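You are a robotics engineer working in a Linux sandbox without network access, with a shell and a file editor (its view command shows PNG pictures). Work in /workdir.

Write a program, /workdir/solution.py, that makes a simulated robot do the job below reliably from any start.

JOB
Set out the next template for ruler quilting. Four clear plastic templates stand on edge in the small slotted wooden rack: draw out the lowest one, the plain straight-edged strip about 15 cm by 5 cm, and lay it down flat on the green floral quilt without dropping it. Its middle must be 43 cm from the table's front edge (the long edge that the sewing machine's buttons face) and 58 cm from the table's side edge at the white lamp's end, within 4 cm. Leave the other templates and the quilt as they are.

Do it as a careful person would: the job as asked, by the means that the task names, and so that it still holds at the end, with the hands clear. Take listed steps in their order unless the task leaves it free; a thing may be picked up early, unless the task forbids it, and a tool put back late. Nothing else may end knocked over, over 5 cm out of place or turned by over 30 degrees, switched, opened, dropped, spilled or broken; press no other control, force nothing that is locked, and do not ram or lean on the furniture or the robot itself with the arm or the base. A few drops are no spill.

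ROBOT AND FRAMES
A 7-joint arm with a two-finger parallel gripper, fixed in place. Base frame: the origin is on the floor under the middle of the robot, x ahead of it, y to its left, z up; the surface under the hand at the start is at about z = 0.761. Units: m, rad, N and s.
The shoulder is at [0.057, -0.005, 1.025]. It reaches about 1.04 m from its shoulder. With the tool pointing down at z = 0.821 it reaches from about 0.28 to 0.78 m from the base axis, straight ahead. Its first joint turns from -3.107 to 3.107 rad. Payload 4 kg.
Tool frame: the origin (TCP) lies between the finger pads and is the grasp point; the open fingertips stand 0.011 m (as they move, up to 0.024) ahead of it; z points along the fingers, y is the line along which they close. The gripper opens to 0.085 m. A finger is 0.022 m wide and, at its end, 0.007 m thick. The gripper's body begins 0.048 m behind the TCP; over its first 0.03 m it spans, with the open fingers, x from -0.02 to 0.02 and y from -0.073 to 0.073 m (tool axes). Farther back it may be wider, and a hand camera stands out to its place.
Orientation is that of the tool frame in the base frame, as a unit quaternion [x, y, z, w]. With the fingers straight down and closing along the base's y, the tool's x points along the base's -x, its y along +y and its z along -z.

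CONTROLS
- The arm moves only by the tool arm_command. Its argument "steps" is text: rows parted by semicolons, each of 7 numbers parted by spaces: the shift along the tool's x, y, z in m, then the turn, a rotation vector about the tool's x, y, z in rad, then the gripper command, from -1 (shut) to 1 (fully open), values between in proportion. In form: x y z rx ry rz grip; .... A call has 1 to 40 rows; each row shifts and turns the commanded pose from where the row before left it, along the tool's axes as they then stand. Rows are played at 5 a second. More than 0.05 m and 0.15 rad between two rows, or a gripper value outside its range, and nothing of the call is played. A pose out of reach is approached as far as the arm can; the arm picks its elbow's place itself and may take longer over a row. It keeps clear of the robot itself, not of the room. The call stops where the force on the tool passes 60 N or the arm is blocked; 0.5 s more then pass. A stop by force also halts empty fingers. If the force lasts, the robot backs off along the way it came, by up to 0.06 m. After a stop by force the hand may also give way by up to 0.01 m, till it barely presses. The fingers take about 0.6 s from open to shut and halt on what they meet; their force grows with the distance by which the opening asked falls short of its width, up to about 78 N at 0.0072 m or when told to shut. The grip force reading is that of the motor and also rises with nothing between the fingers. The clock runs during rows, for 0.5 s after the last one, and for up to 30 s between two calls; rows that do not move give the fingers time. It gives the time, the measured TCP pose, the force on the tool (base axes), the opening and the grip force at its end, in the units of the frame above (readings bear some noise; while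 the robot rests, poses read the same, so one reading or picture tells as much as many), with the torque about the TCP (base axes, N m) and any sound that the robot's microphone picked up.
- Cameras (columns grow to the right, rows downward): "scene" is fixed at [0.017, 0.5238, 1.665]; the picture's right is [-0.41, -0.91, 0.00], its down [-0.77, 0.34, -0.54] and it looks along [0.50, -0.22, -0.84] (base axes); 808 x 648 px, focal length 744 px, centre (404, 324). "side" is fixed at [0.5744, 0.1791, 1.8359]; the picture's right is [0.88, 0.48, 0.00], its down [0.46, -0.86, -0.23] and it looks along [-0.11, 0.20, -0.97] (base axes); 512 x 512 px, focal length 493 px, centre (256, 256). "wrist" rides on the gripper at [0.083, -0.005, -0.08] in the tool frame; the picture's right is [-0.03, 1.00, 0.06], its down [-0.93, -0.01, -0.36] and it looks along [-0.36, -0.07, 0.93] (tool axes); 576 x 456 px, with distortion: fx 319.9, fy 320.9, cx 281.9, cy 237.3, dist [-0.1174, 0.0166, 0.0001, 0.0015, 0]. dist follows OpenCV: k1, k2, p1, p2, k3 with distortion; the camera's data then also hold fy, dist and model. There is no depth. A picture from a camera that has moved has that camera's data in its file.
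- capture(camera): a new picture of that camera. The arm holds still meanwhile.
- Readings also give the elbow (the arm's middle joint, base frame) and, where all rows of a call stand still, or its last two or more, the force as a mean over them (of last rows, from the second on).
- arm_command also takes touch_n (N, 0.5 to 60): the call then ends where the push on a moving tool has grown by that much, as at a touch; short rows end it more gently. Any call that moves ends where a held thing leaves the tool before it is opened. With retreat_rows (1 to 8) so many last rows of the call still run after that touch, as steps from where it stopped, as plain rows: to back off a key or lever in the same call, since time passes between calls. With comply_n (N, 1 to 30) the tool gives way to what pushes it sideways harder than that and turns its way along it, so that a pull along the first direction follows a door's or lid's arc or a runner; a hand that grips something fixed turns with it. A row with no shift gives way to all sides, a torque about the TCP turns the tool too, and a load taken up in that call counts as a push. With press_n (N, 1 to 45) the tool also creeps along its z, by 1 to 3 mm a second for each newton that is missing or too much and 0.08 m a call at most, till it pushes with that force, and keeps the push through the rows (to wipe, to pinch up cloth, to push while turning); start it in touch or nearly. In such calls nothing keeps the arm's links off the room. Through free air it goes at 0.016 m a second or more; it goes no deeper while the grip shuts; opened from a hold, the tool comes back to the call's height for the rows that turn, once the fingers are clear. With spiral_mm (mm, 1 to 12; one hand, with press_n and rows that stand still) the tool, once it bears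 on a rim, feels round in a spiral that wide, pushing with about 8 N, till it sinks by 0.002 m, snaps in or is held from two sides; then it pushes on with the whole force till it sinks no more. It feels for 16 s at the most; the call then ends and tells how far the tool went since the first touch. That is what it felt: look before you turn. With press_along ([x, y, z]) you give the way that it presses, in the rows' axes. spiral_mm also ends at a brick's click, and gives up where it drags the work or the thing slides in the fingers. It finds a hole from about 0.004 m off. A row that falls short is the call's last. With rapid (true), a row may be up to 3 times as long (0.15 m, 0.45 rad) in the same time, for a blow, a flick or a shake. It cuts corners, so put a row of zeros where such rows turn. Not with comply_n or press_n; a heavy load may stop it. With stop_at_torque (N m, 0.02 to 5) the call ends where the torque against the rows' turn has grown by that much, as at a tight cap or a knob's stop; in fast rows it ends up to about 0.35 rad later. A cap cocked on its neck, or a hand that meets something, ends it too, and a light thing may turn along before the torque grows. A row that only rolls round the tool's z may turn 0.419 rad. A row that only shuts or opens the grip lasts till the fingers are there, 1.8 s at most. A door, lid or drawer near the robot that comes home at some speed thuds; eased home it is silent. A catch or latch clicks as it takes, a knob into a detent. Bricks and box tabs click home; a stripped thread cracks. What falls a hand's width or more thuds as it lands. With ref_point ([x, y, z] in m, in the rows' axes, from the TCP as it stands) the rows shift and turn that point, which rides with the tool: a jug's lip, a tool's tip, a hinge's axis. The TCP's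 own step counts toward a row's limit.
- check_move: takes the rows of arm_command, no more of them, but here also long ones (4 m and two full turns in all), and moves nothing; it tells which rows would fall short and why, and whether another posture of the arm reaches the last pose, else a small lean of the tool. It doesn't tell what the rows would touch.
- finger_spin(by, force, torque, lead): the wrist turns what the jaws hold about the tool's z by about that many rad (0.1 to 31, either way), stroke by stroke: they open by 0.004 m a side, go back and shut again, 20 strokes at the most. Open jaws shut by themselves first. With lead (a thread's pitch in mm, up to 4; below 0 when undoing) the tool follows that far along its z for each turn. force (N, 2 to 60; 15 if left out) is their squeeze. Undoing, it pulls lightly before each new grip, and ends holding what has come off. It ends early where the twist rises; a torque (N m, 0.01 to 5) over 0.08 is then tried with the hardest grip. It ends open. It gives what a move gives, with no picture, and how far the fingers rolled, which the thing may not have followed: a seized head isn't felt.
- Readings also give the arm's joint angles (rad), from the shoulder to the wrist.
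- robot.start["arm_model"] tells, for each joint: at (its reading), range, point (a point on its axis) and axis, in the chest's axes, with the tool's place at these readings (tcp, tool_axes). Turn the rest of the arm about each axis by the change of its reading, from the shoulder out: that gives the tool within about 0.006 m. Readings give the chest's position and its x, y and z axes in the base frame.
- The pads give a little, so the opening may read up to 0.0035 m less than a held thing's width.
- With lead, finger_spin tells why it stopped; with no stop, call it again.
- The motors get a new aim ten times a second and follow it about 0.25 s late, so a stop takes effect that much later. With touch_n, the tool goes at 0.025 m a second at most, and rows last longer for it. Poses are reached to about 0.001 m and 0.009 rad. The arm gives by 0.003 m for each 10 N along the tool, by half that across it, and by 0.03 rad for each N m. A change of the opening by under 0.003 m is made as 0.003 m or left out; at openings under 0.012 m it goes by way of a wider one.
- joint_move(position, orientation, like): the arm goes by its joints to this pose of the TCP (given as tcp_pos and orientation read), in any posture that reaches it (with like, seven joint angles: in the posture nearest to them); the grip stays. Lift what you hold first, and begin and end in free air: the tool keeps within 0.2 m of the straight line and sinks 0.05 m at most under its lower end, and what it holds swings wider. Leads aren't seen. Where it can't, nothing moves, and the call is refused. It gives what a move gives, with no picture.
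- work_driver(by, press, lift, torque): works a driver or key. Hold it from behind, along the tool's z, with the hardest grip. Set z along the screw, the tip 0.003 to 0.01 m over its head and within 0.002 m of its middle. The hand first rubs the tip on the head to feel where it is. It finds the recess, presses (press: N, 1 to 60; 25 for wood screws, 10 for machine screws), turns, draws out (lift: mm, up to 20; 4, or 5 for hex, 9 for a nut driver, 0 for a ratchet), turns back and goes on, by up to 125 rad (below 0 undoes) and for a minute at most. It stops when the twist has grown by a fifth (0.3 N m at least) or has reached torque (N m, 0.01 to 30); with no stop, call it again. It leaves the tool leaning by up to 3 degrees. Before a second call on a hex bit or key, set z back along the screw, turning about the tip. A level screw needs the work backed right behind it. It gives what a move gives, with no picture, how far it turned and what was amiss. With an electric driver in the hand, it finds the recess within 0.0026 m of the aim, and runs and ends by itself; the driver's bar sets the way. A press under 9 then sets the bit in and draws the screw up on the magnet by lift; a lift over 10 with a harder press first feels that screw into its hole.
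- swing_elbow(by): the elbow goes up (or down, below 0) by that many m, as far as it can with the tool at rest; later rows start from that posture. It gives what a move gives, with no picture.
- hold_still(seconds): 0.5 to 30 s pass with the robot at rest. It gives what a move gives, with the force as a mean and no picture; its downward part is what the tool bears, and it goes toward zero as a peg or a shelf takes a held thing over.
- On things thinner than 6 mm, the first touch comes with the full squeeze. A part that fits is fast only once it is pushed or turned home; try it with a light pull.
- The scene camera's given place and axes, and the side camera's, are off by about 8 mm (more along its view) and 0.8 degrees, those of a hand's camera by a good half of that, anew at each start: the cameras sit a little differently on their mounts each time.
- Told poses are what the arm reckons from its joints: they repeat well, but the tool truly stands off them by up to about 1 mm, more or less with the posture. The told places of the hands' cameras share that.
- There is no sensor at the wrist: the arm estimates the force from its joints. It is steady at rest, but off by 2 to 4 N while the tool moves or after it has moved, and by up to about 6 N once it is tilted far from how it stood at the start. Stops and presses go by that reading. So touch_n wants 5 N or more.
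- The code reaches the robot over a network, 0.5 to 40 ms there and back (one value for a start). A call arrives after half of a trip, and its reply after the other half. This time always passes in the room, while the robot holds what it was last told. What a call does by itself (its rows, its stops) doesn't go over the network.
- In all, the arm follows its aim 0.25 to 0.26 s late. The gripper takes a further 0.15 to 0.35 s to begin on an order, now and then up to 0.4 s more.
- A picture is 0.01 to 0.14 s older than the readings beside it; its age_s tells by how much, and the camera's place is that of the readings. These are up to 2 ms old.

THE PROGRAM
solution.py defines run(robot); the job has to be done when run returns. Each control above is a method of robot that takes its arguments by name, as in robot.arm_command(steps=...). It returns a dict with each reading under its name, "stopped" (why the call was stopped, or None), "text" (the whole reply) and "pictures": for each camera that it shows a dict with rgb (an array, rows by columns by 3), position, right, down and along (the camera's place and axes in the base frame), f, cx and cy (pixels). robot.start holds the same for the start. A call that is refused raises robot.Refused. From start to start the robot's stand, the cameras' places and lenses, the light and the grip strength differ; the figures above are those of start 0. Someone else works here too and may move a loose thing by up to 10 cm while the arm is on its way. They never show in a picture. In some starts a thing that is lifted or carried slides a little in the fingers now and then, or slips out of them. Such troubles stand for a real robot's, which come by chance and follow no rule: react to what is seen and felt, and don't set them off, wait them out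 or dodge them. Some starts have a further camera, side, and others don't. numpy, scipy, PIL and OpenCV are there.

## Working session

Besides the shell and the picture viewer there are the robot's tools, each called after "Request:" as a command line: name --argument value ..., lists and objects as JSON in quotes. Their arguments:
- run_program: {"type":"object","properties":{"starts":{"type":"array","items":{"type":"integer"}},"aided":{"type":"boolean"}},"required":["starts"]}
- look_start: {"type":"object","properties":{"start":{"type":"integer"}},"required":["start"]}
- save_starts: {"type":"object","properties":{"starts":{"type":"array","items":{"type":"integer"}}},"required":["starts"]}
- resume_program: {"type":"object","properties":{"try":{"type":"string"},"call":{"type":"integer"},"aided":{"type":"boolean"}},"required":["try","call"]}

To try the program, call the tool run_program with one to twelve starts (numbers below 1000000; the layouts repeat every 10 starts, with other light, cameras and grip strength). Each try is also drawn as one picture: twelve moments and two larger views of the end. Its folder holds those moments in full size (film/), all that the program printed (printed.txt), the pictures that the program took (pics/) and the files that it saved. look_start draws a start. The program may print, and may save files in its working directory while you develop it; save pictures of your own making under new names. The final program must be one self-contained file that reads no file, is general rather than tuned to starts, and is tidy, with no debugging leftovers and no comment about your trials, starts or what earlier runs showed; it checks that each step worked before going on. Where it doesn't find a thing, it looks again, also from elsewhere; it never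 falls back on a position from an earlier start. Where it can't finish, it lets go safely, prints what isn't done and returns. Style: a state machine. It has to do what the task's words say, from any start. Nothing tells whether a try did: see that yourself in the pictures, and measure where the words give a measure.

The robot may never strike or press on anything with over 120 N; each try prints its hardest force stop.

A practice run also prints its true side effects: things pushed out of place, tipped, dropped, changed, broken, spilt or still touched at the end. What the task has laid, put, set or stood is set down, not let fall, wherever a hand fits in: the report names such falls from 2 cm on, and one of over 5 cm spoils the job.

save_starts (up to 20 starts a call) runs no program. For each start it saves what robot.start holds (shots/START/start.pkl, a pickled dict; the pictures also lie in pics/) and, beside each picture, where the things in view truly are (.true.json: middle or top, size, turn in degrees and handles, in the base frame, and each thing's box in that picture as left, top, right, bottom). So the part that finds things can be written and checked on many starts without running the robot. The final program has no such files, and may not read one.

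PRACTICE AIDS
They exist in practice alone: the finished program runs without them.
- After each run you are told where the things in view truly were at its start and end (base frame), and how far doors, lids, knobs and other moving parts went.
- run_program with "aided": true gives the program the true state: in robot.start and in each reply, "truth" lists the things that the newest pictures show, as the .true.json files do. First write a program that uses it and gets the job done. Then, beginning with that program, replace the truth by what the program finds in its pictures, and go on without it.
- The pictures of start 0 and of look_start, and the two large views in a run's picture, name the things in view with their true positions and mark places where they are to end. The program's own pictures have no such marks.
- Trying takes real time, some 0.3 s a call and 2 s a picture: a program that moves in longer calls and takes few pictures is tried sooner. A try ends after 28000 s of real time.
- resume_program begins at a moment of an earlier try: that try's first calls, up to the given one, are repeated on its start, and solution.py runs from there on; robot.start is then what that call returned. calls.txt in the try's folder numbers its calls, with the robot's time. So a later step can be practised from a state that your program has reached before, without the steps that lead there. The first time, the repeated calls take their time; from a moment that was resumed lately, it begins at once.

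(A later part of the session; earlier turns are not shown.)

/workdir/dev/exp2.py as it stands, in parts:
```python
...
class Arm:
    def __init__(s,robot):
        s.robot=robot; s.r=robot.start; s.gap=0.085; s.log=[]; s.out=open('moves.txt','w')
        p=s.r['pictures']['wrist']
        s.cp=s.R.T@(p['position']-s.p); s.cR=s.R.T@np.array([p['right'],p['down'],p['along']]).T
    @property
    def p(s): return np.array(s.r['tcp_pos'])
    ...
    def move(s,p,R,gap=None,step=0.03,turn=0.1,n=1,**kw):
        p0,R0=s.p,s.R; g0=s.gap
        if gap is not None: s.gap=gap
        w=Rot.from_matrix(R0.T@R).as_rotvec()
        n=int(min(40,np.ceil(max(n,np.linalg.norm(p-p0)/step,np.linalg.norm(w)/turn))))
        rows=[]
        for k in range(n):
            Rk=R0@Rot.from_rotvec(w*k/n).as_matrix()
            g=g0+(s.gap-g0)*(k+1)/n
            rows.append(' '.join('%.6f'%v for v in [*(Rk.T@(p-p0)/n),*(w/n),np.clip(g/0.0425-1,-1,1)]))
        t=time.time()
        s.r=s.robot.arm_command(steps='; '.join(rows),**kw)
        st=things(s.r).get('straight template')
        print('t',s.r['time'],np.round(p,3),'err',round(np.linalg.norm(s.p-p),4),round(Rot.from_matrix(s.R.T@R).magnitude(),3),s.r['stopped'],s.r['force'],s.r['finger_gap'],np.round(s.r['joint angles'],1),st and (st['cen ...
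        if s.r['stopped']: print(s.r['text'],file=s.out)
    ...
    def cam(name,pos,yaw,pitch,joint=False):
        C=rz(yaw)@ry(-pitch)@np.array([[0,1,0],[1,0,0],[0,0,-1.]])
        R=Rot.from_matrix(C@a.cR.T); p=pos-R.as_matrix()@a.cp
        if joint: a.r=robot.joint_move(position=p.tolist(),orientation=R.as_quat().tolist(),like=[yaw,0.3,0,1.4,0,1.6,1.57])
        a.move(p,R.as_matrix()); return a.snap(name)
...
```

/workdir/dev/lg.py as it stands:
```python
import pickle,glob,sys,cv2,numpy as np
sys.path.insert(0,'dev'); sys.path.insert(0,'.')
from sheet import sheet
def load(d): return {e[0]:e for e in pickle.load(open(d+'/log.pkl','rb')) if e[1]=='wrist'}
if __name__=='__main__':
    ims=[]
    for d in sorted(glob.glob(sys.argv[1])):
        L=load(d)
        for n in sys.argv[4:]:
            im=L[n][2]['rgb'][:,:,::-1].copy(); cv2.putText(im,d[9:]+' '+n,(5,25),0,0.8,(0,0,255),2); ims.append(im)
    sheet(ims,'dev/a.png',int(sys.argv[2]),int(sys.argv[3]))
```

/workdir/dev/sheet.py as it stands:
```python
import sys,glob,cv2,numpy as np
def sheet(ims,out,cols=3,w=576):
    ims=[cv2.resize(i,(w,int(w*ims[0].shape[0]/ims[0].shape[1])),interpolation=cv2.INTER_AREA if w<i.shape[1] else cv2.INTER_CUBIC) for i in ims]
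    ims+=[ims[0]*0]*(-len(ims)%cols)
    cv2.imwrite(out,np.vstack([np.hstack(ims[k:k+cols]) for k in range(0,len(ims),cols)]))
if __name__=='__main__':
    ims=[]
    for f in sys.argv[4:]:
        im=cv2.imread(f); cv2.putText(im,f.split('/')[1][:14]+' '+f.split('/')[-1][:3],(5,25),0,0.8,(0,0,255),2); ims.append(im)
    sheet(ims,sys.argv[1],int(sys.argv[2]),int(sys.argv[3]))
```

View /workdir/dev/a.png

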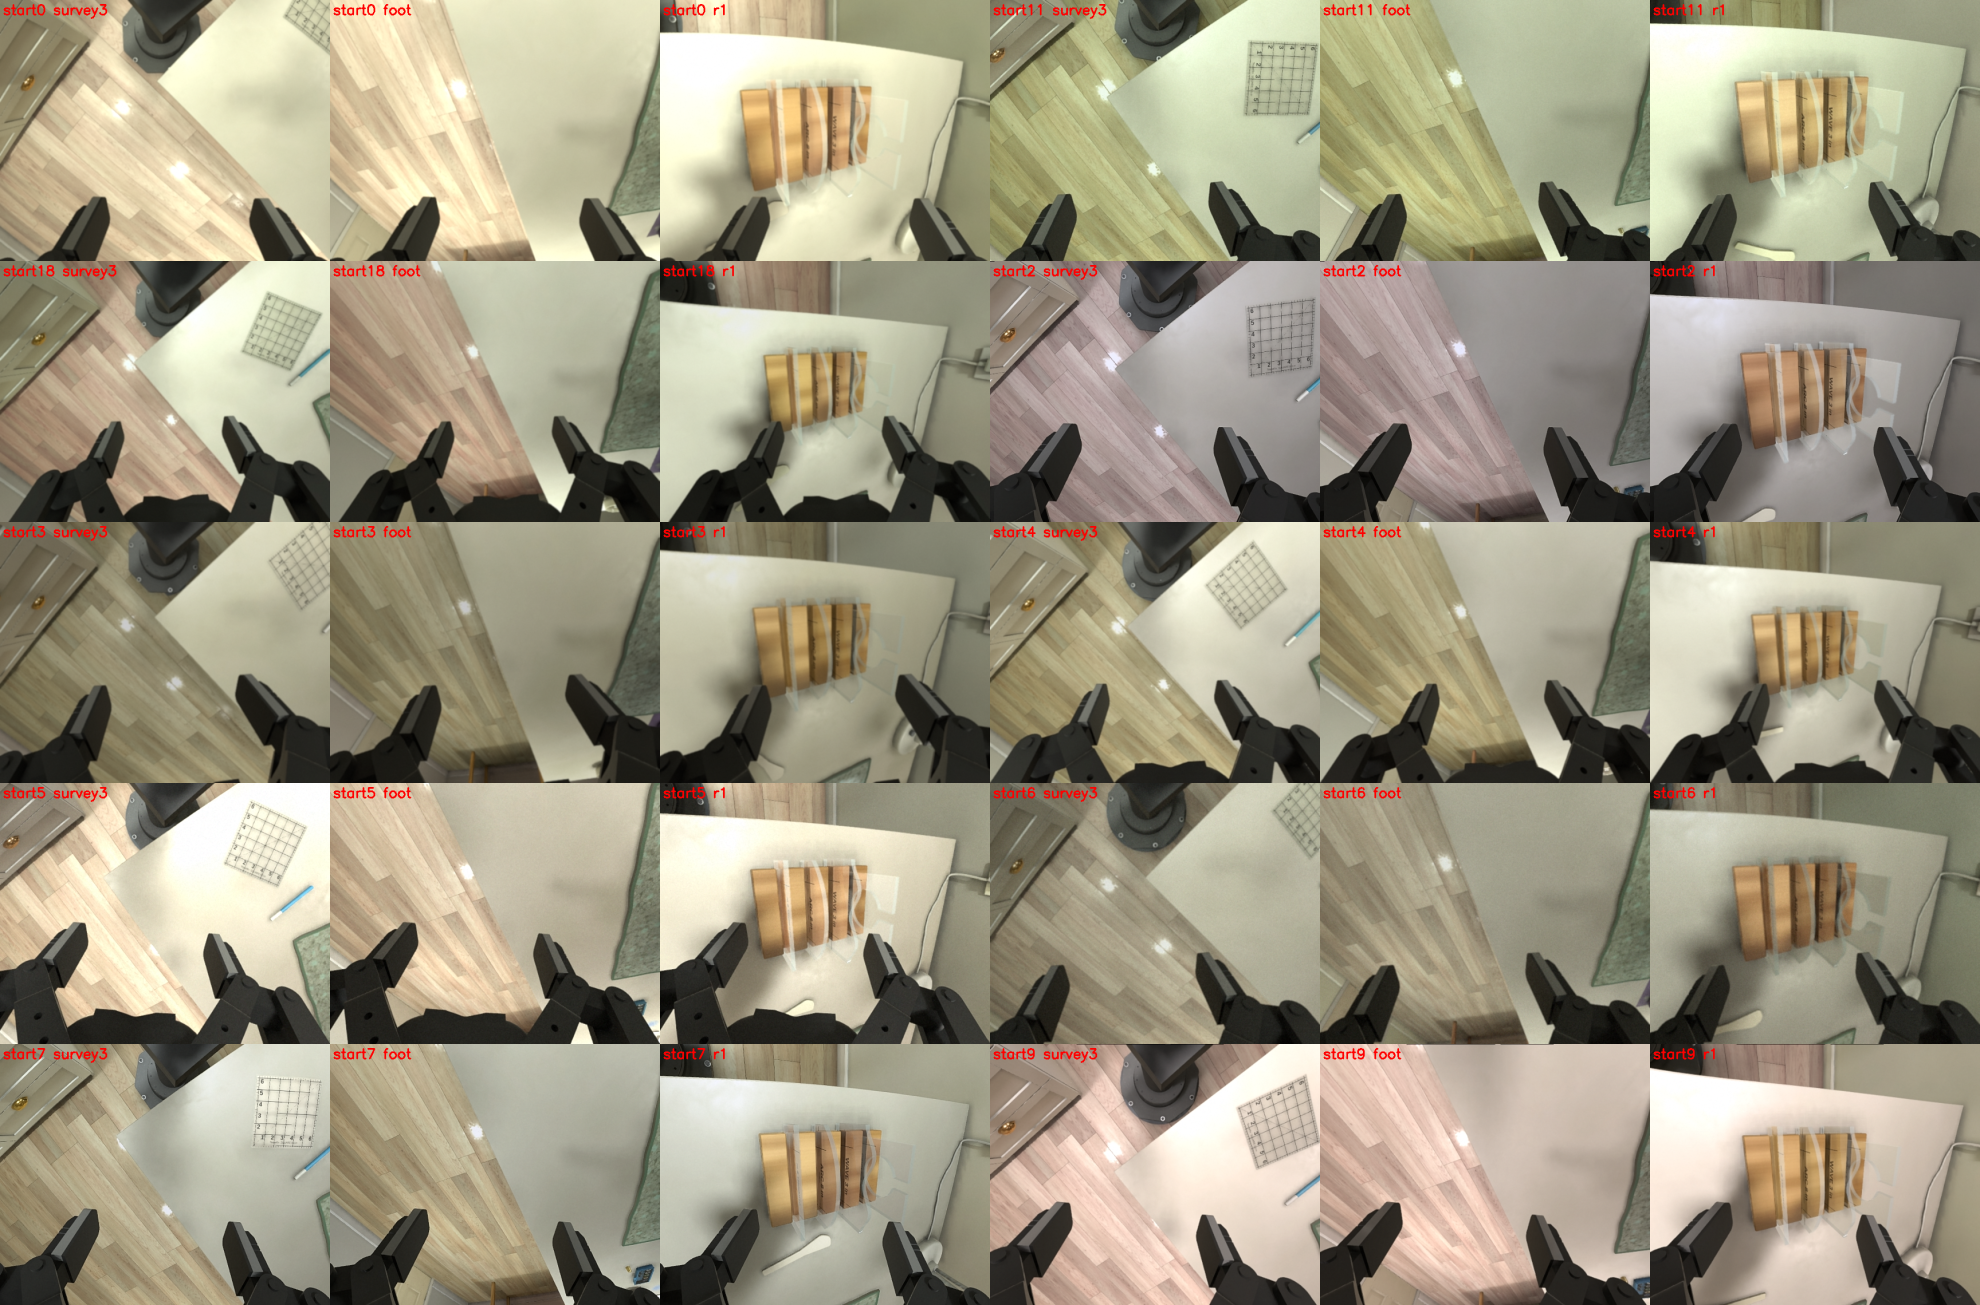

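```bash
cd /workdir; mkdir -p src; cat > src/a_head.py <<'E'
"""Draw the straight quilting template from its rack and lay it flat on the quilt.

The robot stands at the lamp's end of the table, with the front edge on its right.
Everything is measured with the wrist camera: the two table edges, the height of the
quilt (along with the error of the camera's mount), the rack and the lowest template.
The strip is pinched by its faces, leant over with its lower edge on the quilt, and
let down along the lower finger. A state machine (class Job) runs the steps.
"""
from dataclasses import dataclass
from itertools import combinations

import cv2
import numpy as np
from scipy import ndimage
from scipy.optimize import least_squares
from scipy.spatial.transform import Rotation

# The job (m).
FROM_FRONT, FROM_SIDE, TOLERANCE = 0.43, 0.58, 0.04

# Nominal sizes (m).
STRIP_LENGTH, STRIP_WIDTH, STRIP_THICKNESS = 0.152, 0.050, 0.006
RACK_WIDTH, RACK_LENGTH, RACK_HEIGHT, SLOT_DEPTH = 0.13, 0.19, 0.026, 0.018
QUILT_THICKNESS = 0.004
ROUGH_TABLE_Z = 0.761

# The gripper (m).
FULL_GAP = 0.085
TIP_AHEAD_OPEN, TIP_AHEAD_SHUT, TIP_THICKNESS = 0.011, 0.024, 0.007

UP = np.array([0.0, 0.0, 1.0])
TOOL_DOWN = np.diag([-1.0, 1.0, -1.0])
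CAMERA_DOWN = np.array([[0.0, 1.0, 0.0], [1.0, 0.0, 0.0], [0.0, 0.0, -1.0]])
DEG = np.pi / 180


class Failed(Exception):
    """The job can't go on; the message says why."""


# ---------------------------------------------------------------- geometry

def turn(axis, angle):
    return Rotation.from_euler(axis, angle).as_matrix()


def heading(angle):
    return np.array([np.cos(angle), np.sin(angle), 0.0])


def bearing(point):
    return np.arctan2(point[1], point[0])


def nearest_line_angle(angle, to):
    """Of the two directions of a line, the one nearer to the given angle."""
    return to + (angle - to + np.pi / 2) % np.pi - np.pi / 2


def at_height(point, z):
    return np.array([point[0], point[1], z])


def apart(a, b):
    """Distance in plan."""
    return float(np.hypot(a[0] - b[0], a[1] - b[1]))


def span(half, step):
    count = int(round(half / step))
    return np.arange(-count, count + 1) * step


def tip_ahead(gap):
    """How far the fingertips stand ahead of the TCP at this opening."""
    return TIP_AHEAD_SHUT - (TIP_AHEAD_SHUT - TIP_AHEAD_OPEN) * (gap / FULL_GAP) ** 2


@dataclass
class Place:
    """A point with a heading: a frame whose z is upright."""
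    point: np.ndarray
    yaw: float = 0.0

    def at(self, x, y, z=0.0):
        return self.point + np.stack(np.broadcast_arrays(x, y, z), -1) @ turn("z", self.yaw).T

    def local(self, points):
        return (points - self.point) @ turn("z", self.yaw)

    def grid(self, half_x, half_y, step):
        """Level grid of points; rows run along x and columns along y."""
        return self.at(span(half_x, step)[:, None], span(half_y, step)[None, :])


# ---------------------------------------------------------------- pictures

class WristCamera:
    """The lens, the told mount, and the correction to that mount (shift, turn)."""

    def __init__(self, picture, tcp, axes):
        self.height, self.width = picture["rgb"].shape[:2]
        self.focal = np.array([picture["f"], picture.get("fy", picture["f"])])
        self.centre = np.array([picture["cx"], picture["cy"]])
        self.dist = np.array(picture.get("dist", np.zeros(5)), float)
        self.offset = axes.T @ (picture["position"] - tcp)
        self.axes = axes.T @ picture_axes(picture)
        self.correction = np.zeros(6)
        matrix = np.eye(3)
        matrix[[0, 1], [0, 1]], matrix[:2, 2] = self.focal, self.centre
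        pixels = np.mgrid[:self.height, :self.width][::-1].reshape(2, -1).T.astype(float)
        flat = cv2.undistortPoints(pixels[:, None].copy(), matrix, self.dist)
        flat = flat.reshape(self.height, self.width, 2)
        self.widest = (flat ** 2).sum(-1).max()
        self.tool_rays = np.dstack([flat, np.ones(flat.shape[:2])]) @ self.axes.T

    def pixels(self, points):
        """Pixels of points in the camera's frame; negative for those out of its field."""
        depth = np.maximum(points[..., 2], 1e-3)
        x, y = points[..., 0] / depth, points[..., 1] / depth
        r2 = x * x + y * y
        k1, k2, p1, p2, k3 = self.dist
        radial = 1 + r2 * (k1 + r2 * (k2 + r2 * k3))
        bent = np.stack([x * radial + 2 * p1 * x * y + p2 * (r2 + 2 * x * x),
                         y * radial + 2 * p2 * x * y + p1 * (r2 + 2 * y * y)], -1)
        return np.where((r2 <= self.widest)[..., None], bent * self.focal + self.centre, -9.0)

    def past_gripper(self, gap, margin=0.007):
        """Mask of the pixels whose rays miss the gripper."""
        free = np.ones((self.height, self.width), bool)
        for face in (-0.011, 0.004, 0.019):
            reach = (face - self.offset[0]) / np.minimum(self.tool_rays[..., 0], -1e-3)
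            hit = self.offset + reach[..., None] * self.tool_rays
            back, out = tip_ahead(gap) + margin - hit[..., 2], np.abs(hit[..., 1]) - gap / 2
            free &= ~((back > 0) & (out < 0.01 + margin + 0.7 * back)
                      & ((out > -margin) | (back > 0.055)))
        return free


def picture_axes(picture):
    told = np.array([picture["right"], picture["down"], picture["along"]], float).T
    return Rotation.from_matrix(told).as_matrix()


class View:
    """One wrist picture as logarithms of R, G and B, so that differences ignore exposure."""

    def __init__(self, camera, picture, gap):
        self.camera = camera
        self.told = np.array(picture["position"], float), picture_axes(picture)
        self.colour = np.log(picture["rgb"].astype(np.float32) + 8)
        self.free = camera.past_gripper(gap).astype(np.float32)

    def pose(self, correction=None):
        correction = self.camera.correction if correction is None else correction
        position, axes = self.told
        return (position + axes @ correction[:3],
                axes @ Rotation.from_rotvec(correction[3:]).as_matrix())

    def rays(self, points):
        position, axes = self.pose()
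        return (points - position) @ axes

    def on_plane(self, rays, z, correction=None):
        position, axes = self.pose(correction)
        rays = rays @ axes.T
        return position + rays * (z - position[2]) / rays[..., 2:]

    def sample(self, points):
        """Colours seen at an array of points, and which of the points are in sight."""
        shape = points.shape[:-1]
        where = self.camera.pixels(self.rays(points)).astype(np.float32).reshape(shape[0], -1, 2)
        colour = cv2.remap(self.colour, where, None, cv2.INTER_LINEAR,
                           borderMode=cv2.BORDER_REPLICATE)
        seen = cv2.remap(self.free, where, None, cv2.INTER_LINEAR) > 0.99
        return colour.reshape(*shape, 3), seen.reshape(shape)


def blur(image, sigma):
    return cv2.GaussianBlur(image, (0, 0), sigma)


def shrink(mask, cells):
    return ndimage.minimum_filter(mask, 2 * cells + 1)


def brightness(colour):
    return colour.mean(-1)


def warmth(colour):
    return colour[..., 0] - colour[..., 2]


def greenness(colour):
    return colour[..., 1] - colour[..., 0]


def tones(colour):
    """Brightness and two hues, scaled so that their edges count alike."""
    return np.stack([brightness(colour), 1.5 * warmth(colour), 2 * greenness(colour)], -1)


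E
cat > src/b_table.py <<'E'
# ---------------------------------------------------------------- table and quilt

def rough_table_corner(views, z):
    """The right-angled corner whose two edges border a plain surface in all the views."""
    step, edge_cells, inside_cells = 0.004, 175, 9
    middle = np.array([0.45, 0.05, z])
    grid = Place(middle).grid(0.8, 0.8, step)
    edges = np.zeros((2, *grid.shape[:2]), np.float32)
    count = np.zeros(grid.shape[:2], np.float32)
    for view in views:
        colour, seen = view.sample(grid)
        seen = shrink(seen, 3)
        for axis, slope in enumerate(np.gradient(blur(tones(colour), 1.0), axis=(0, 1))):
            size = np.linalg.norm(slope, axis=-1)
            grain = np.percentile(size[seen], 25)
            edges[axis] += seen * np.clip((size - grain) / 0.04, 0, 1)
        count += seen
    edges /= count + 0.5
    half = len(grid) // 2
    best_score, best = -np.inf, None
    for degrees in span(25, 0.5):
        warp = cv2.getRotationMatrix2D((half, half), -degrees, 1)
        maps = [cv2.warpAffine(edge, warp, edge.shape) for edge in edges]
        busy = np.maximum(*maps)
        scores = []
        for axis in (0, 1):
            inside = np.roll(ndimage.uniform_filter1d(busy, 9, axis), -inside_cells, axis)
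            along = ndimage.uniform_filter1d(maps[axis] - inside, edge_cells, 1 - axis)
            scores.append(np.roll(along, -(edge_cells // 2), 1 - axis))
        score = scores[0] + scores[1] + np.minimum(*scores)
        cell = np.unravel_index(score.argmax(), score.shape)
        if score[cell] > best_score:
            frame = Place(middle, degrees * DEG)
            best_score = score[cell]
            best = Place(frame.at(*(np.array(cell) - half) * step), frame.yaw)
    return best


def edge_points(view, lines, seen_as, least_step):
    """The point of steepest change on each scan line (an array: line, sample, xyz)."""
    colour, seen = view.sample(lines)
    values = np.atleast_3d(seen_as(colour))
    values = ndimage.uniform_filter1d(values, 3, 0)
    slope = np.linalg.norm(ndimage.gaussian_filter1d(values, 2, 1, order=1), axis=-1)
    rows, peaks = np.arange(len(lines)), slope.argmax(1)
    good = seen.all(1) & (5 * slope[rows, peaks] > least_step)
    return lines[rows, peaks][good]


def fit_table_corner(views, corner):
    """The corner fitted to both edges (x along the front edge), or None if they don't show."""
    along, across = np.arange(0.02, 0.8, 0.004)[:, None], span(0.02, 0.001)[None, :]
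    side, front = (np.vstack([edge_points(view, lines, tones, 0.05) for view in views])
                   for lines in (corner.at(across, along), corner.at(along, across)))
    if min(len(side), len(front)) < 60:
        return None

    def moved(change):
        return Place(corner.at(change[0], change[1]), corner.yaw + change[2])

    def misfit(change):
        return np.r_[moved(change).local(side)[:, 0], moved(change).local(front)[:, 1]]

    fitted = moved(least_squares(misfit, np.zeros(3), loss="cauchy", f_scale=0.004).x)
    for axis, points in enumerate((fitted.local(side), fitted.local(front))):
        close = np.abs(points[:, axis]) < 0.008
        if close.mean() < 0.6 or np.ptp(points[close, 1 - axis]) < 0.3:
            return None
    return fitted


def texture(view, grid):
    """Fine pattern of the surface under a grid, and where it is in sight."""
    colour, seen = view.sample(grid)
    grey = brightness(colour)
    return blur(grey, 1.0) - blur(grey, 8), shrink(seen, 8)


def pattern_matches(first, second, grid, search):
    """Pairs of rays along which two views see the same patch of cloth."""
    half = 14
    (a, a_seen), (b, b_seen) = texture(first, grid), texture(second, grid)
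    usable = shrink(a_seen, half) & shrink(b_seen, half)
    wide, pairs = half + search, []
    for i in range(wide, len(grid) - wide, 16):
        for j in range(wide, grid.shape[1] - wide, 16):
            patch = a[i - half:i + half + 1, j - half:j + half + 1]
            if not usable[i, j] or np.median(np.abs(patch - blur(patch, 3))) < 0.008:
                continue
            fit = cv2.matchTemplate(b[i - wide:i + wide + 1, j - wide:j + wide + 1], patch,
                                    cv2.TM_CCOEFF_NORMED)
            u, v = np.unravel_index(fit.argmax(), fit.shape)
            if fit[u, v] < 0.75 or not (0 < u < 2 * search and 0 < v < 2 * search):
                continue
            before, after = fit[[u - 1, u], [v, v - 1]], fit[[u + 1, u], [v, v + 1]]
            sharpness = 2 * fit[u, v] - before - after
            if sharpness.min() < 0.02:
                continue
            shift = np.array([u, v]) - search + 0.5 * (after - before) / sharpness
            cell = np.array([grid[1, 0] - grid[0, 0], grid[0, 1] - grid[0, 0]])
            pairs.append((first.rays(grid[i, j]), second.rays(grid[i, j] + shift @ cell)))
    return np.array(pairs).reshape(-1, 2, 3)


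def calibrate_on_quilt(views, spot):
    """Correct the camera's mount so that the views agree; return the quilt's height or None."""
    camera, z = views[0].camera, spot[2]
    spread = np.array([0.005] * 3 + [0.5 * DEG] * 3)
    for search in (32, 5):
        grid = Place(at_height(spot, z)).grid(0.2, 0.2, 0.001)
        matches = [(a, b, pattern_matches(a, b, grid, search)) for a, b in combinations(views, 2)]
        matches = [match for match in matches if len(match[2]) >= 12]
        if len(matches) < 2:
            break

        def misfit(unknowns):
            correction, level = unknowns[:6], unknowns[6]
            gaps = [a.on_plane(rays[:, 0], level, correction)
                    - b.on_plane(rays[:, 1], level, correction) for a, b, rays in matches]
            return np.r_[np.vstack(gaps)[:, :2].ravel() / 0.001, correction / spread]

        fit = least_squares(misfit, np.r_[camera.correction, z], loss="soft_l1", x_scale=0.005)
        camera.correction, z = fit.x[:6], fit.x[6]
        if np.median(np.abs(fit.fun[:-6])) > 1 or np.abs(fit.fun[-6:]).max() > 4:
            break
    else:
        return z
    camera.correction = np.zeros(6)
    return None


E
cat > dev/t1.py <<'E'
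import sys,time; sys.path.insert(0,'dev')
from lg import *
exec(open('src/a_head.py').read()+open('src/b_table.py').read())
np.set_printoptions(precision=1,suppress=True,linewidth=200)
for d in sorted(glob.glob('runs/004_*')):
    L=load(d); e=L['survey0']; cam=WristCamera(e[2],e[3],e[4])
    V={n:View(cam,e[2],0.085) for n,e in L.items()}
    T={}
    for e in L.values():
        for k,v in e[5].items(): T.setdefault(k,v)
    q=np.array(T['floral quilt']['own_corners']); e=q[1]-q[0]; qa=np.arctan2(e[1],e[0])
    goal=q[0]+turn('z',qa+0.0158)@np.array([0.129,0.1,0])
    S=[V['survey%d'%k] for k in range(4)]
    t=time.time()
    c0=rough_table_corner(S,0.761); c1=fit_table_corner(S,c0); t1=time.time()
    z=calibrate_on_quilt([V['q0'],V['q1'],V['q2']],c1.at(.58,.43,.004)); t2=time.time()
    c2=fit_table_corner(S+[V['foot']],Place(at_height(c1.point,z-0.004),c1.yaw))
    print(d[9:],*[(c.at(.58,.43)-goal)[:2]*1000 for c in (c0,c1,c2)],'yaw %.2f'%((c2.yaw-qa)/DEG),'dz %.1f'%((z-T['template rack']['foot_top_z'][0])*1000),cam.correction[:3]*1000,cam.correction[3:]*1000,'%.1f %.1f'%(t1-t,t2-t1))
E
python3 dev/t1.py
```

```text
start0 [-2.1 -3.9] [-2.4 -5.5] [-1.6 -0.5] yaw 6.98 dz 5.4 [2.6 1.5 2.7] [ 0.9  0.  -4.2] 0.3 0.5
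start11 [  1.  -11.2] [ 1.7 -4.3] [1.9 0. ] yaw 6.97 dz 3.3 [ 1.8 -0.3 -4.2] [-5.1  4.8 -0.7] 0.3 0.4
start18 [2.6 6. ] [3.  4.2] [-2.8 -0.5] yaw 7.10 dz 4.1 [ -0.1  -2.7 -12.9] [ -4.4   1.6 -12.4] 0.3 0.4
start2 [-5.3  0.8] [-3.9 -2.8] [0.9 0.3] yaw 7.09 dz 3.8 [ 1.6 -3.6  4.2] [-17.2   1.9  -7.9] 0.3 0.4
start3 [-4.7 -6.7] [-4.6 -6.5] [-3.6 -3.8] yaw 7.04 dz 2.7 [-1.9  2.2 -2. ] [-1.4  5.2 -0.7] 0.3 0.4
start4 [5.  7.9] [ 5.8 12.5] [2.  1.5] yaw 6.84 dz 5.2 [ 0.1 -0.9 -8.1] [-3.9  5.8  1.4] 0.3 0.4
start5 [ 1.8 -2.2] [ 1.2 -4.6] [ 2.3 -0.1] yaw 6.92 dz 4.8 [ 2.4  5.7 -1.9] [2.9 9.7 2.8] 0.3 0.4
start6 [-4.8  9.6] [-2.4  8.6] [-0.2 -1.1] yaw 6.95 dz 2.8 [-0.5  1.5 -3.3] [-5.4 -0.6 -1.7] 0.3 0.4
start7 [ 0.4 -7.4] [-2.2 -3.2] [-0.6 -0.5] yaw 6.89 dz 3.4 [-1.3 -2.4  3.3] [-0.5 -1.7 -0.4] 0.3 0.4Traceback (most recent call last):
  File "/workdir/dev/t1.py", line 16, in <module>
    z=calibrate_on_quilt([V['q0'],V['q1'],V['q2']],c1.at(.58,.43,.004)); t2=time.time()
                                                   ^^^^^
AttributeError: 'NoneType' object has no attribute 'at'
```

```bash
cd /workdir; cat > dev/t2.py <<'E'
import sys,time; sys.path.insert(0,'dev')
from lg import *
exec(open('src/a_head.py').read()+open('src/b_table.py').read().replace("    half = len(grid) // 2\n","    half = len(grid) // 2; global E; E=edges\n"))
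ims=[]
for d in ['runs/004_start9','runs/004_start6']:
    L=load(d); e=L['survey0']; cam=WristCamera(e[2],e[3],e[4])
    V={n:View(cam,e[2],0.085) for n,e in L.items()}
    S=[V['survey%d'%k] for k in range(4)]
    c0=rough_table_corner(S,0.761); print(c0)
    ims.append((np.dstack([E[0],E[1],E[1]])*255).astype(np.uint8))
    for v in S[1:]:
        c,s=v.sample(Place(np.array([0.45,0.05,.761])).grid(.8,.8,.004)); ims.append(((np.exp(c)-8)*(s[...,None]*.7+.3))[...,::-1].clip(0,255).astype(np.uint8))
sheet(ims,'dev/a.png',4,401)
E
python3 dev/t2.py
```

```text
Place(point=array([ 0.24021155, -0.35323294,  0.761     ]), yaw=np.float64(-0.04363323129985824))
Place(point=array([ 0.26989873, -0.22633953,  0.761     ]), yaw=np.float64(0.10471975511965978))
```

View /workdir/dev/a.png

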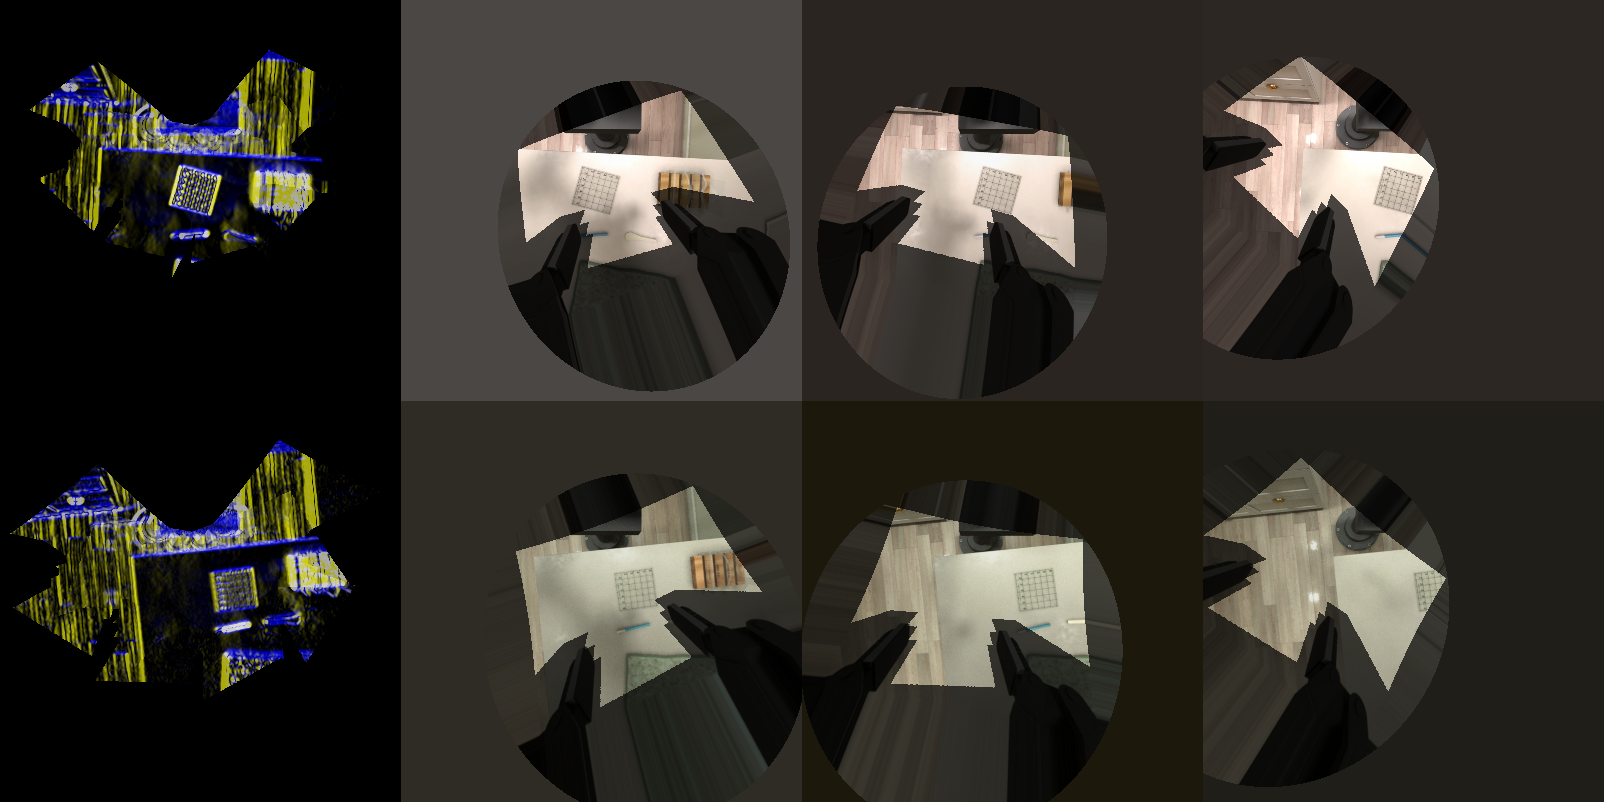

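```bash
cd /workdir; cat > src/c_rack.py <<'E'
# ---------------------------------------------------------------- rack and standing strip

def on_table(corner, points, margin=0.008):
    return (corner.local(points)[..., :2] > margin).all(-1)


def find_rack(views, corner):
    """Middle of the wooden rack's top, with x along its slots, or None."""
    step = 0.002
    area = Place(corner.at(0.4, 0.55, RACK_HEIGHT), corner.yaw)
    grid = area.grid(0.46, 0.6, step)
    best_misfit, best = 0.035, None
    for view in views:
        colour, seen = view.sample(grid)
        seen &= on_table(corner, view.on_plane(view.rays(grid), corner.point[2]), 0.003)
        if not seen.any():
            continue
        excess = blur(warmth(colour), 0.7) - np.median(warmth(colour)[seen])
        wooden = seen & (excess > 0.25)
        if wooden.sum() < 1000:
            continue
        wooden = (seen & (excess > 0.4 * np.median(excess[wooden]))).astype(np.uint8)
        wooden = cv2.morphologyEx(wooden, cv2.MORPH_OPEN, np.ones((3, 3), np.uint8))
        wooden = cv2.morphologyEx(wooden, cv2.MORPH_CLOSE, np.ones((9, 9), np.uint8))
        for outline in cv2.findContours(wooden, cv2.RETR_EXTERNAL, cv2.CHAIN_APPROX_SIMPLE)[0]:
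            box = cv2.boxPoints(cv2.minAreaRect(outline))[:, ::-1]
            box = area.at(*((box - np.array(grid.shape[:2]) // 2) * step).T)
            short, long = sorted((box[1] - box[0], box[2] - box[1]), key=np.linalg.norm)
            misfit = np.hypot(np.linalg.norm(short) - RACK_WIDTH,
                              np.linalg.norm(long) - RACK_LENGTH)
            if misfit < best_misfit:
                middle = box.mean(0)
                yaw = nearest_line_angle(bearing(short), bearing(middle) - 50 * DEG)
                best_misfit, best = misfit, Place(middle, yaw)
    return best


def band_contrast(view, lines, step):
    """How much each point of the scan lines looks like a template's pale rim over wood."""
    colour, seen = view.sample(lines)
    blue = ndimage.uniform_filter1d(colour[..., 2], 3, 0)
    blue = ndimage.gaussian_filter1d(blue, 0.001 / step, 1)
    flank = int(round(STRIP_THICKNESS / step))
    beside = np.maximum(np.roll(blue, flank, 1), np.roll(blue, -flank, 1))
    contrast = (blue - beside) * ndimage.minimum_filter1d(seen, 2 * flank + 1, 1)
    contrast[:, :flank] = contrast[:, -flank:] = 0
    return contrast


def rim_points(view, top, half=0.006):
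    """Points midway between the two borders of a pale rim that runs near the place's x."""
    step = 0.00025
    lines = top.grid(0.05, half + STRIP_THICKNESS, step)[::10]
    colour, seen = view.sample(lines)
    slope = ndimage.gaussian_filter(colour[..., 2], (1, 3), order=(0, 1))
    border = int(round(STRIP_THICKNESS / 2 / step))
    rise, fall = np.roll(slope, border, 1), -np.roll(slope, -border, 1)
    score = np.sqrt(np.maximum(rise, 0) * np.maximum(fall, 0))
    score[:, :2 * border] = score[:, -2 * border:] = 0
    rows, peaks = np.arange(len(lines)), score.argmax(1)
    return lines[rows, peaks][seen.all(1) & (score[rows, peaks] > 0.006)]


def find_lowest_template(views, rack):
    """Middle of the one top rim that is low, straight and level in all the views, or None."""
    step = 0.0005
    along, across = span(0.045, 0.003), span(RACK_LENGTH / 2, step)
    heights = STRIP_WIDTH - SLOT_DEPTH + span(0.012, 0.001)
    points = rack.at(along[:, None, None], across[None, :, None], heights[None, None, :])
    scores = [np.clip(band_contrast(view, points, step), -0.1, 0.2).mean(0) for view in views]
    score = np.min(scores, 0) + np.mean(scores, 0)
    j, k = np.unravel_index(score.argmax(), score.shape)
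    if min(single[j, k] for single in scores) < 0.05:
        return None
    top = Place(rack.at(0, across[j], heights[k]), rack.yaw)
    rays = [view.rays(rim_points(view, top, 0.003)) for view in views]
    if min(map(len, rays)) < 15:
        return None

    def moved(change):
        return Place(top.at(0, change[0], change[1]), top.yaw + change[2])

    def misfit(change):
        place = moved(change)
        return np.concatenate([place.local(view.on_plane(seen, place.point[2]))[:, 1]
                               for view, seen in zip(views, rays)])

    fit = least_squares(misfit, np.zeros(3), loss="soft_l1", f_scale=0.0005)
    return moved(fit.x) if np.percentile(np.abs(fit.fun), 80) < 0.0012 else None


E
cat > dev/t1.py <<'E'
import sys,time; sys.path.insert(0,'dev')
from lg import *
exec(''.join(open(f).read() for f in ['src/a_head.py','src/b_table.py','src/c_rack.py']).replace("    if min(single[j, k]","    m=np.min(scores,0); print('   sc %.2f other %.2f'%(m[j,k],m[np.abs(across-across[j])>0.012].max()),end=' ')\n    if min(single[j, k]").replace("    return moved(fit.x) if","    print('res %.2f'%(1000*np.percentile(np.abs(fit.fun), 80)),list(map(len,rays)),end=' ')\n    return moved(fit.x) if"))
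np.set_printoptions(precision=1,suppress=True,linewidth=200)
for d in sorted(glob.glob('runs/004_*')):
    L=load(d); e=L['survey0']; cam=WristCamera(e[2],e[3],e[4])
    V={n:View(cam,e[2],0.018 if n in('high','hover','down') else 0.085) for n,e in L.items()}
    T={}
    for e in L.values():
        for k,v in e[5].items(): T.setdefault(k,v)
    q=np.array(T['floral quilt']['own_corners']); e=q[1]-q[0]; qa=np.arctan2(e[1],e[0])
    S=[V['survey%d'%k] for k in range(4)]
    c1=fit_table_corner(S+[V['foot']],rough_table_corner(S,0.761))
    z=calibrate_on_quilt([V['q0'],V['q1'],V['q2']],c1.at(.58,.43,.004))
    c2=fit_table_corner(S+[V['foot']],Place(at_height(c1.point,z-0.004),c1.yaw))
    tr=Place(np.array(T['template rack']['centre'])+UP*0.013,qa+7*DEG); ts=Place(np.array(T['straight template']['centre'])+UP*0.025,tr.yaw)
    er=lambda t,p: p and (str(t.local(p.point)*1000)+' %.1f'%((p.yaw-t.yaw)/DEG))
    r0=find_rack(S,c2); r1=find_rack([V['r0']],c2)
    s=find_lowest_template([V['r0'],V['r1'],V['r2']],r1)
    print(d[9:],er(tr,r0),er(tr,r1),'strip',er(ts,s),*['%d:%.1f'%(len(p),1000*np.median(ts.local(p)[:,1])) for p in (rim_points(V[n],s) for n in('high','hover','down'))])
E
python3 dev/t1.py
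```

```text
   sc 0.17 other 0.02 res 0.26 [41, 34, 41] start0 [-2.  -2.6  1.4] -0.0 [1.  0.4 1.4] -0.0 strip [ 1.4 -0.7  1.1] 0.2 33:0.7 16:0.6 7:0.6
   sc 0.17 other 0.03 res 0.23 [41, 41, 41] start11 [-5.2 -1.3 -0.7] -0.7 [-0.7  0.1 -0.7] -0.0 strip [-0.8  0.8 -0.8] 0.1 35:0.5 17:0.5 8:0.4
   sc 0.20 other 0.02 res 0.29 [40, 41, 38] start18 [-2.6  0.7  0.2] 0.1 [0.4 0.7 0.2] 0.1 strip [ 0.7 -0.6 -0.1] 0.4 31:0.7 15:0.2 5:0.3
   sc 0.19 other 0.03 res 0.15 [41, 41, 41] start2 [-4.8 -2.5 -0.2] 0.1 [ 0.2 -1.5 -0.2] 0.1 strip [ 0.1 -0.2  0. ] 0.6 31:-1.2 15:-0.5 6:-0.2
   sc 0.15 other 0.02 res 0.26 [41, 40, 41] start3 [-1.3 -0.7 -1.3] 0.1 [ 0.7  0.3 -1.3] 0.1 strip [ 0.2 -1.1  0.5] 0.1 32:0.6 17:0.8 8:1.0
   sc 0.11 other 0.03 res 0.21 [40, 40, 38] start4 [-3.2 -2.4  1.2] -0.1 [0.8 0.6 1.2] -0.1 strip [ 0.7  1.  -0. ] -0.2 32:0.4 16:0.6 7:0.3
   sc 0.20 other 0.02 res 0.17 [41, 41, 41] start5 [-4.7 -2.3  0.8] -0.1 [-0.7 -0.3  0.8] -0.1 strip [-0.8  1.4 -0.3] -0.1 35:1.4 19:1.4 10:1.2
   sc 0.09 other 0.02 res 0.28 [41, 39, 41] start6 [-2.  -4.3 -1.1] -0.1 [-0.  -0.3 -1.1] -0.1 strip [-0.   0.7  0.4] -0.0 34:0.7 14:0.7 8:0.7
   sc 0.14 other 0.03 res 0.16 [41, 39, 37] start7 [-3.7 -2.8 -0.6] -0.1 [ 0.3 -0.8 -0.6] -0.1 strip [ 1.  -0.5 -0.5] -0.3 32:-0.2 15:-0.2 6:-0.3
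   sc 0.20 other 0.04 res 0.15 [41, 41, 41] start9 [-5.  -0.9 -0.7] -0.1 [-0.   0.1 -0.7] -0.1 strip [ 0.   1.5 -0.8] -0.2 33:0.8 17:0.9 9:0.9
```

```bash
cd /workdir; cat > dev/prep.py <<'E'
import sys,time; sys.path.insert(0,'dev')
from lg import *
exec(''.join(open(f).read() for f in sorted(glob.glob('src/[a-d]_*.py'))))
np.set_printoptions(precision=1,suppress=True,linewidth=200)
def prep(d):
    L=load(d); e=L['survey0']; cam=WristCamera(e[2],e[3],e[4])
    V={n:View(cam,e[2],0.018 if n in('high','hover','down') else 0.006 if n in ('grip','lift','out','over') else 0.085) for n,e in L.items()}
    S=[V['survey%d'%k] for k in range(4)]
    c1=fit_table_corner(S+[V['foot']],rough_table_corner(S,0.761))
    z=calibrate_on_quilt([V['q0'],V['q1'],V['q2']],c1.at(.58,.43,.004))
    c2=fit_table_corner(S+[V['foot']],Place(at_height(c1.point,z-0.004),c1.yaw))
    return L,V,c2
E
cat > dev/t3.py <<'E'
exec(open('dev/prep.py').read())
ims=[]
for d in sorted(glob.glob('runs/004_*'))[:8]:
    L,V,c=prep(d)
    g=Place(c.at(.58,.43,.004)).grid(.12,.12,.0008)
    (a,sa),(b,sb)=V['q2'].sample(g),V['end'].sample(g)
    ims.append((np.exp(b)-8)[...,::-1].clip(0,255).astype(np.uint8))
    a,b=brightness(a),brightness(b)
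    ta,tb=a-blur(a,6),b-blur(b,6)
    _,W=cv2.findTransformECC(tb,ta,np.eye(2,3,dtype=np.float32),cv2.MOTION_AFFINE,(3,50,1e-4),shrink(sa&sb,8).astype(np.uint8),3)
    a=cv2.warpAffine(a,W,a.shape[::-1],flags=cv2.INTER_LINEAR|cv2.WARP_INVERSE_MAP,borderMode=cv2.BORDER_REPLICATE)
    print(W[:,2])
    ims.append(np.dstack([(128+600*(b-a-np.median(b-a))).clip(0,255).astype(np.uint8)]*3))
sheet(ims,'dev/a.png',6,301)
E
python3 dev/t3.py
```

```text
[ 0. -0.]
[ 0.2 -0.2]
[-0.1  0.2]
[-0.  -0.2]
[ 0.2 -0. ]
[-0.2 -0.3]
[-0.   0.1]
[ 0.3 -0.5]
```

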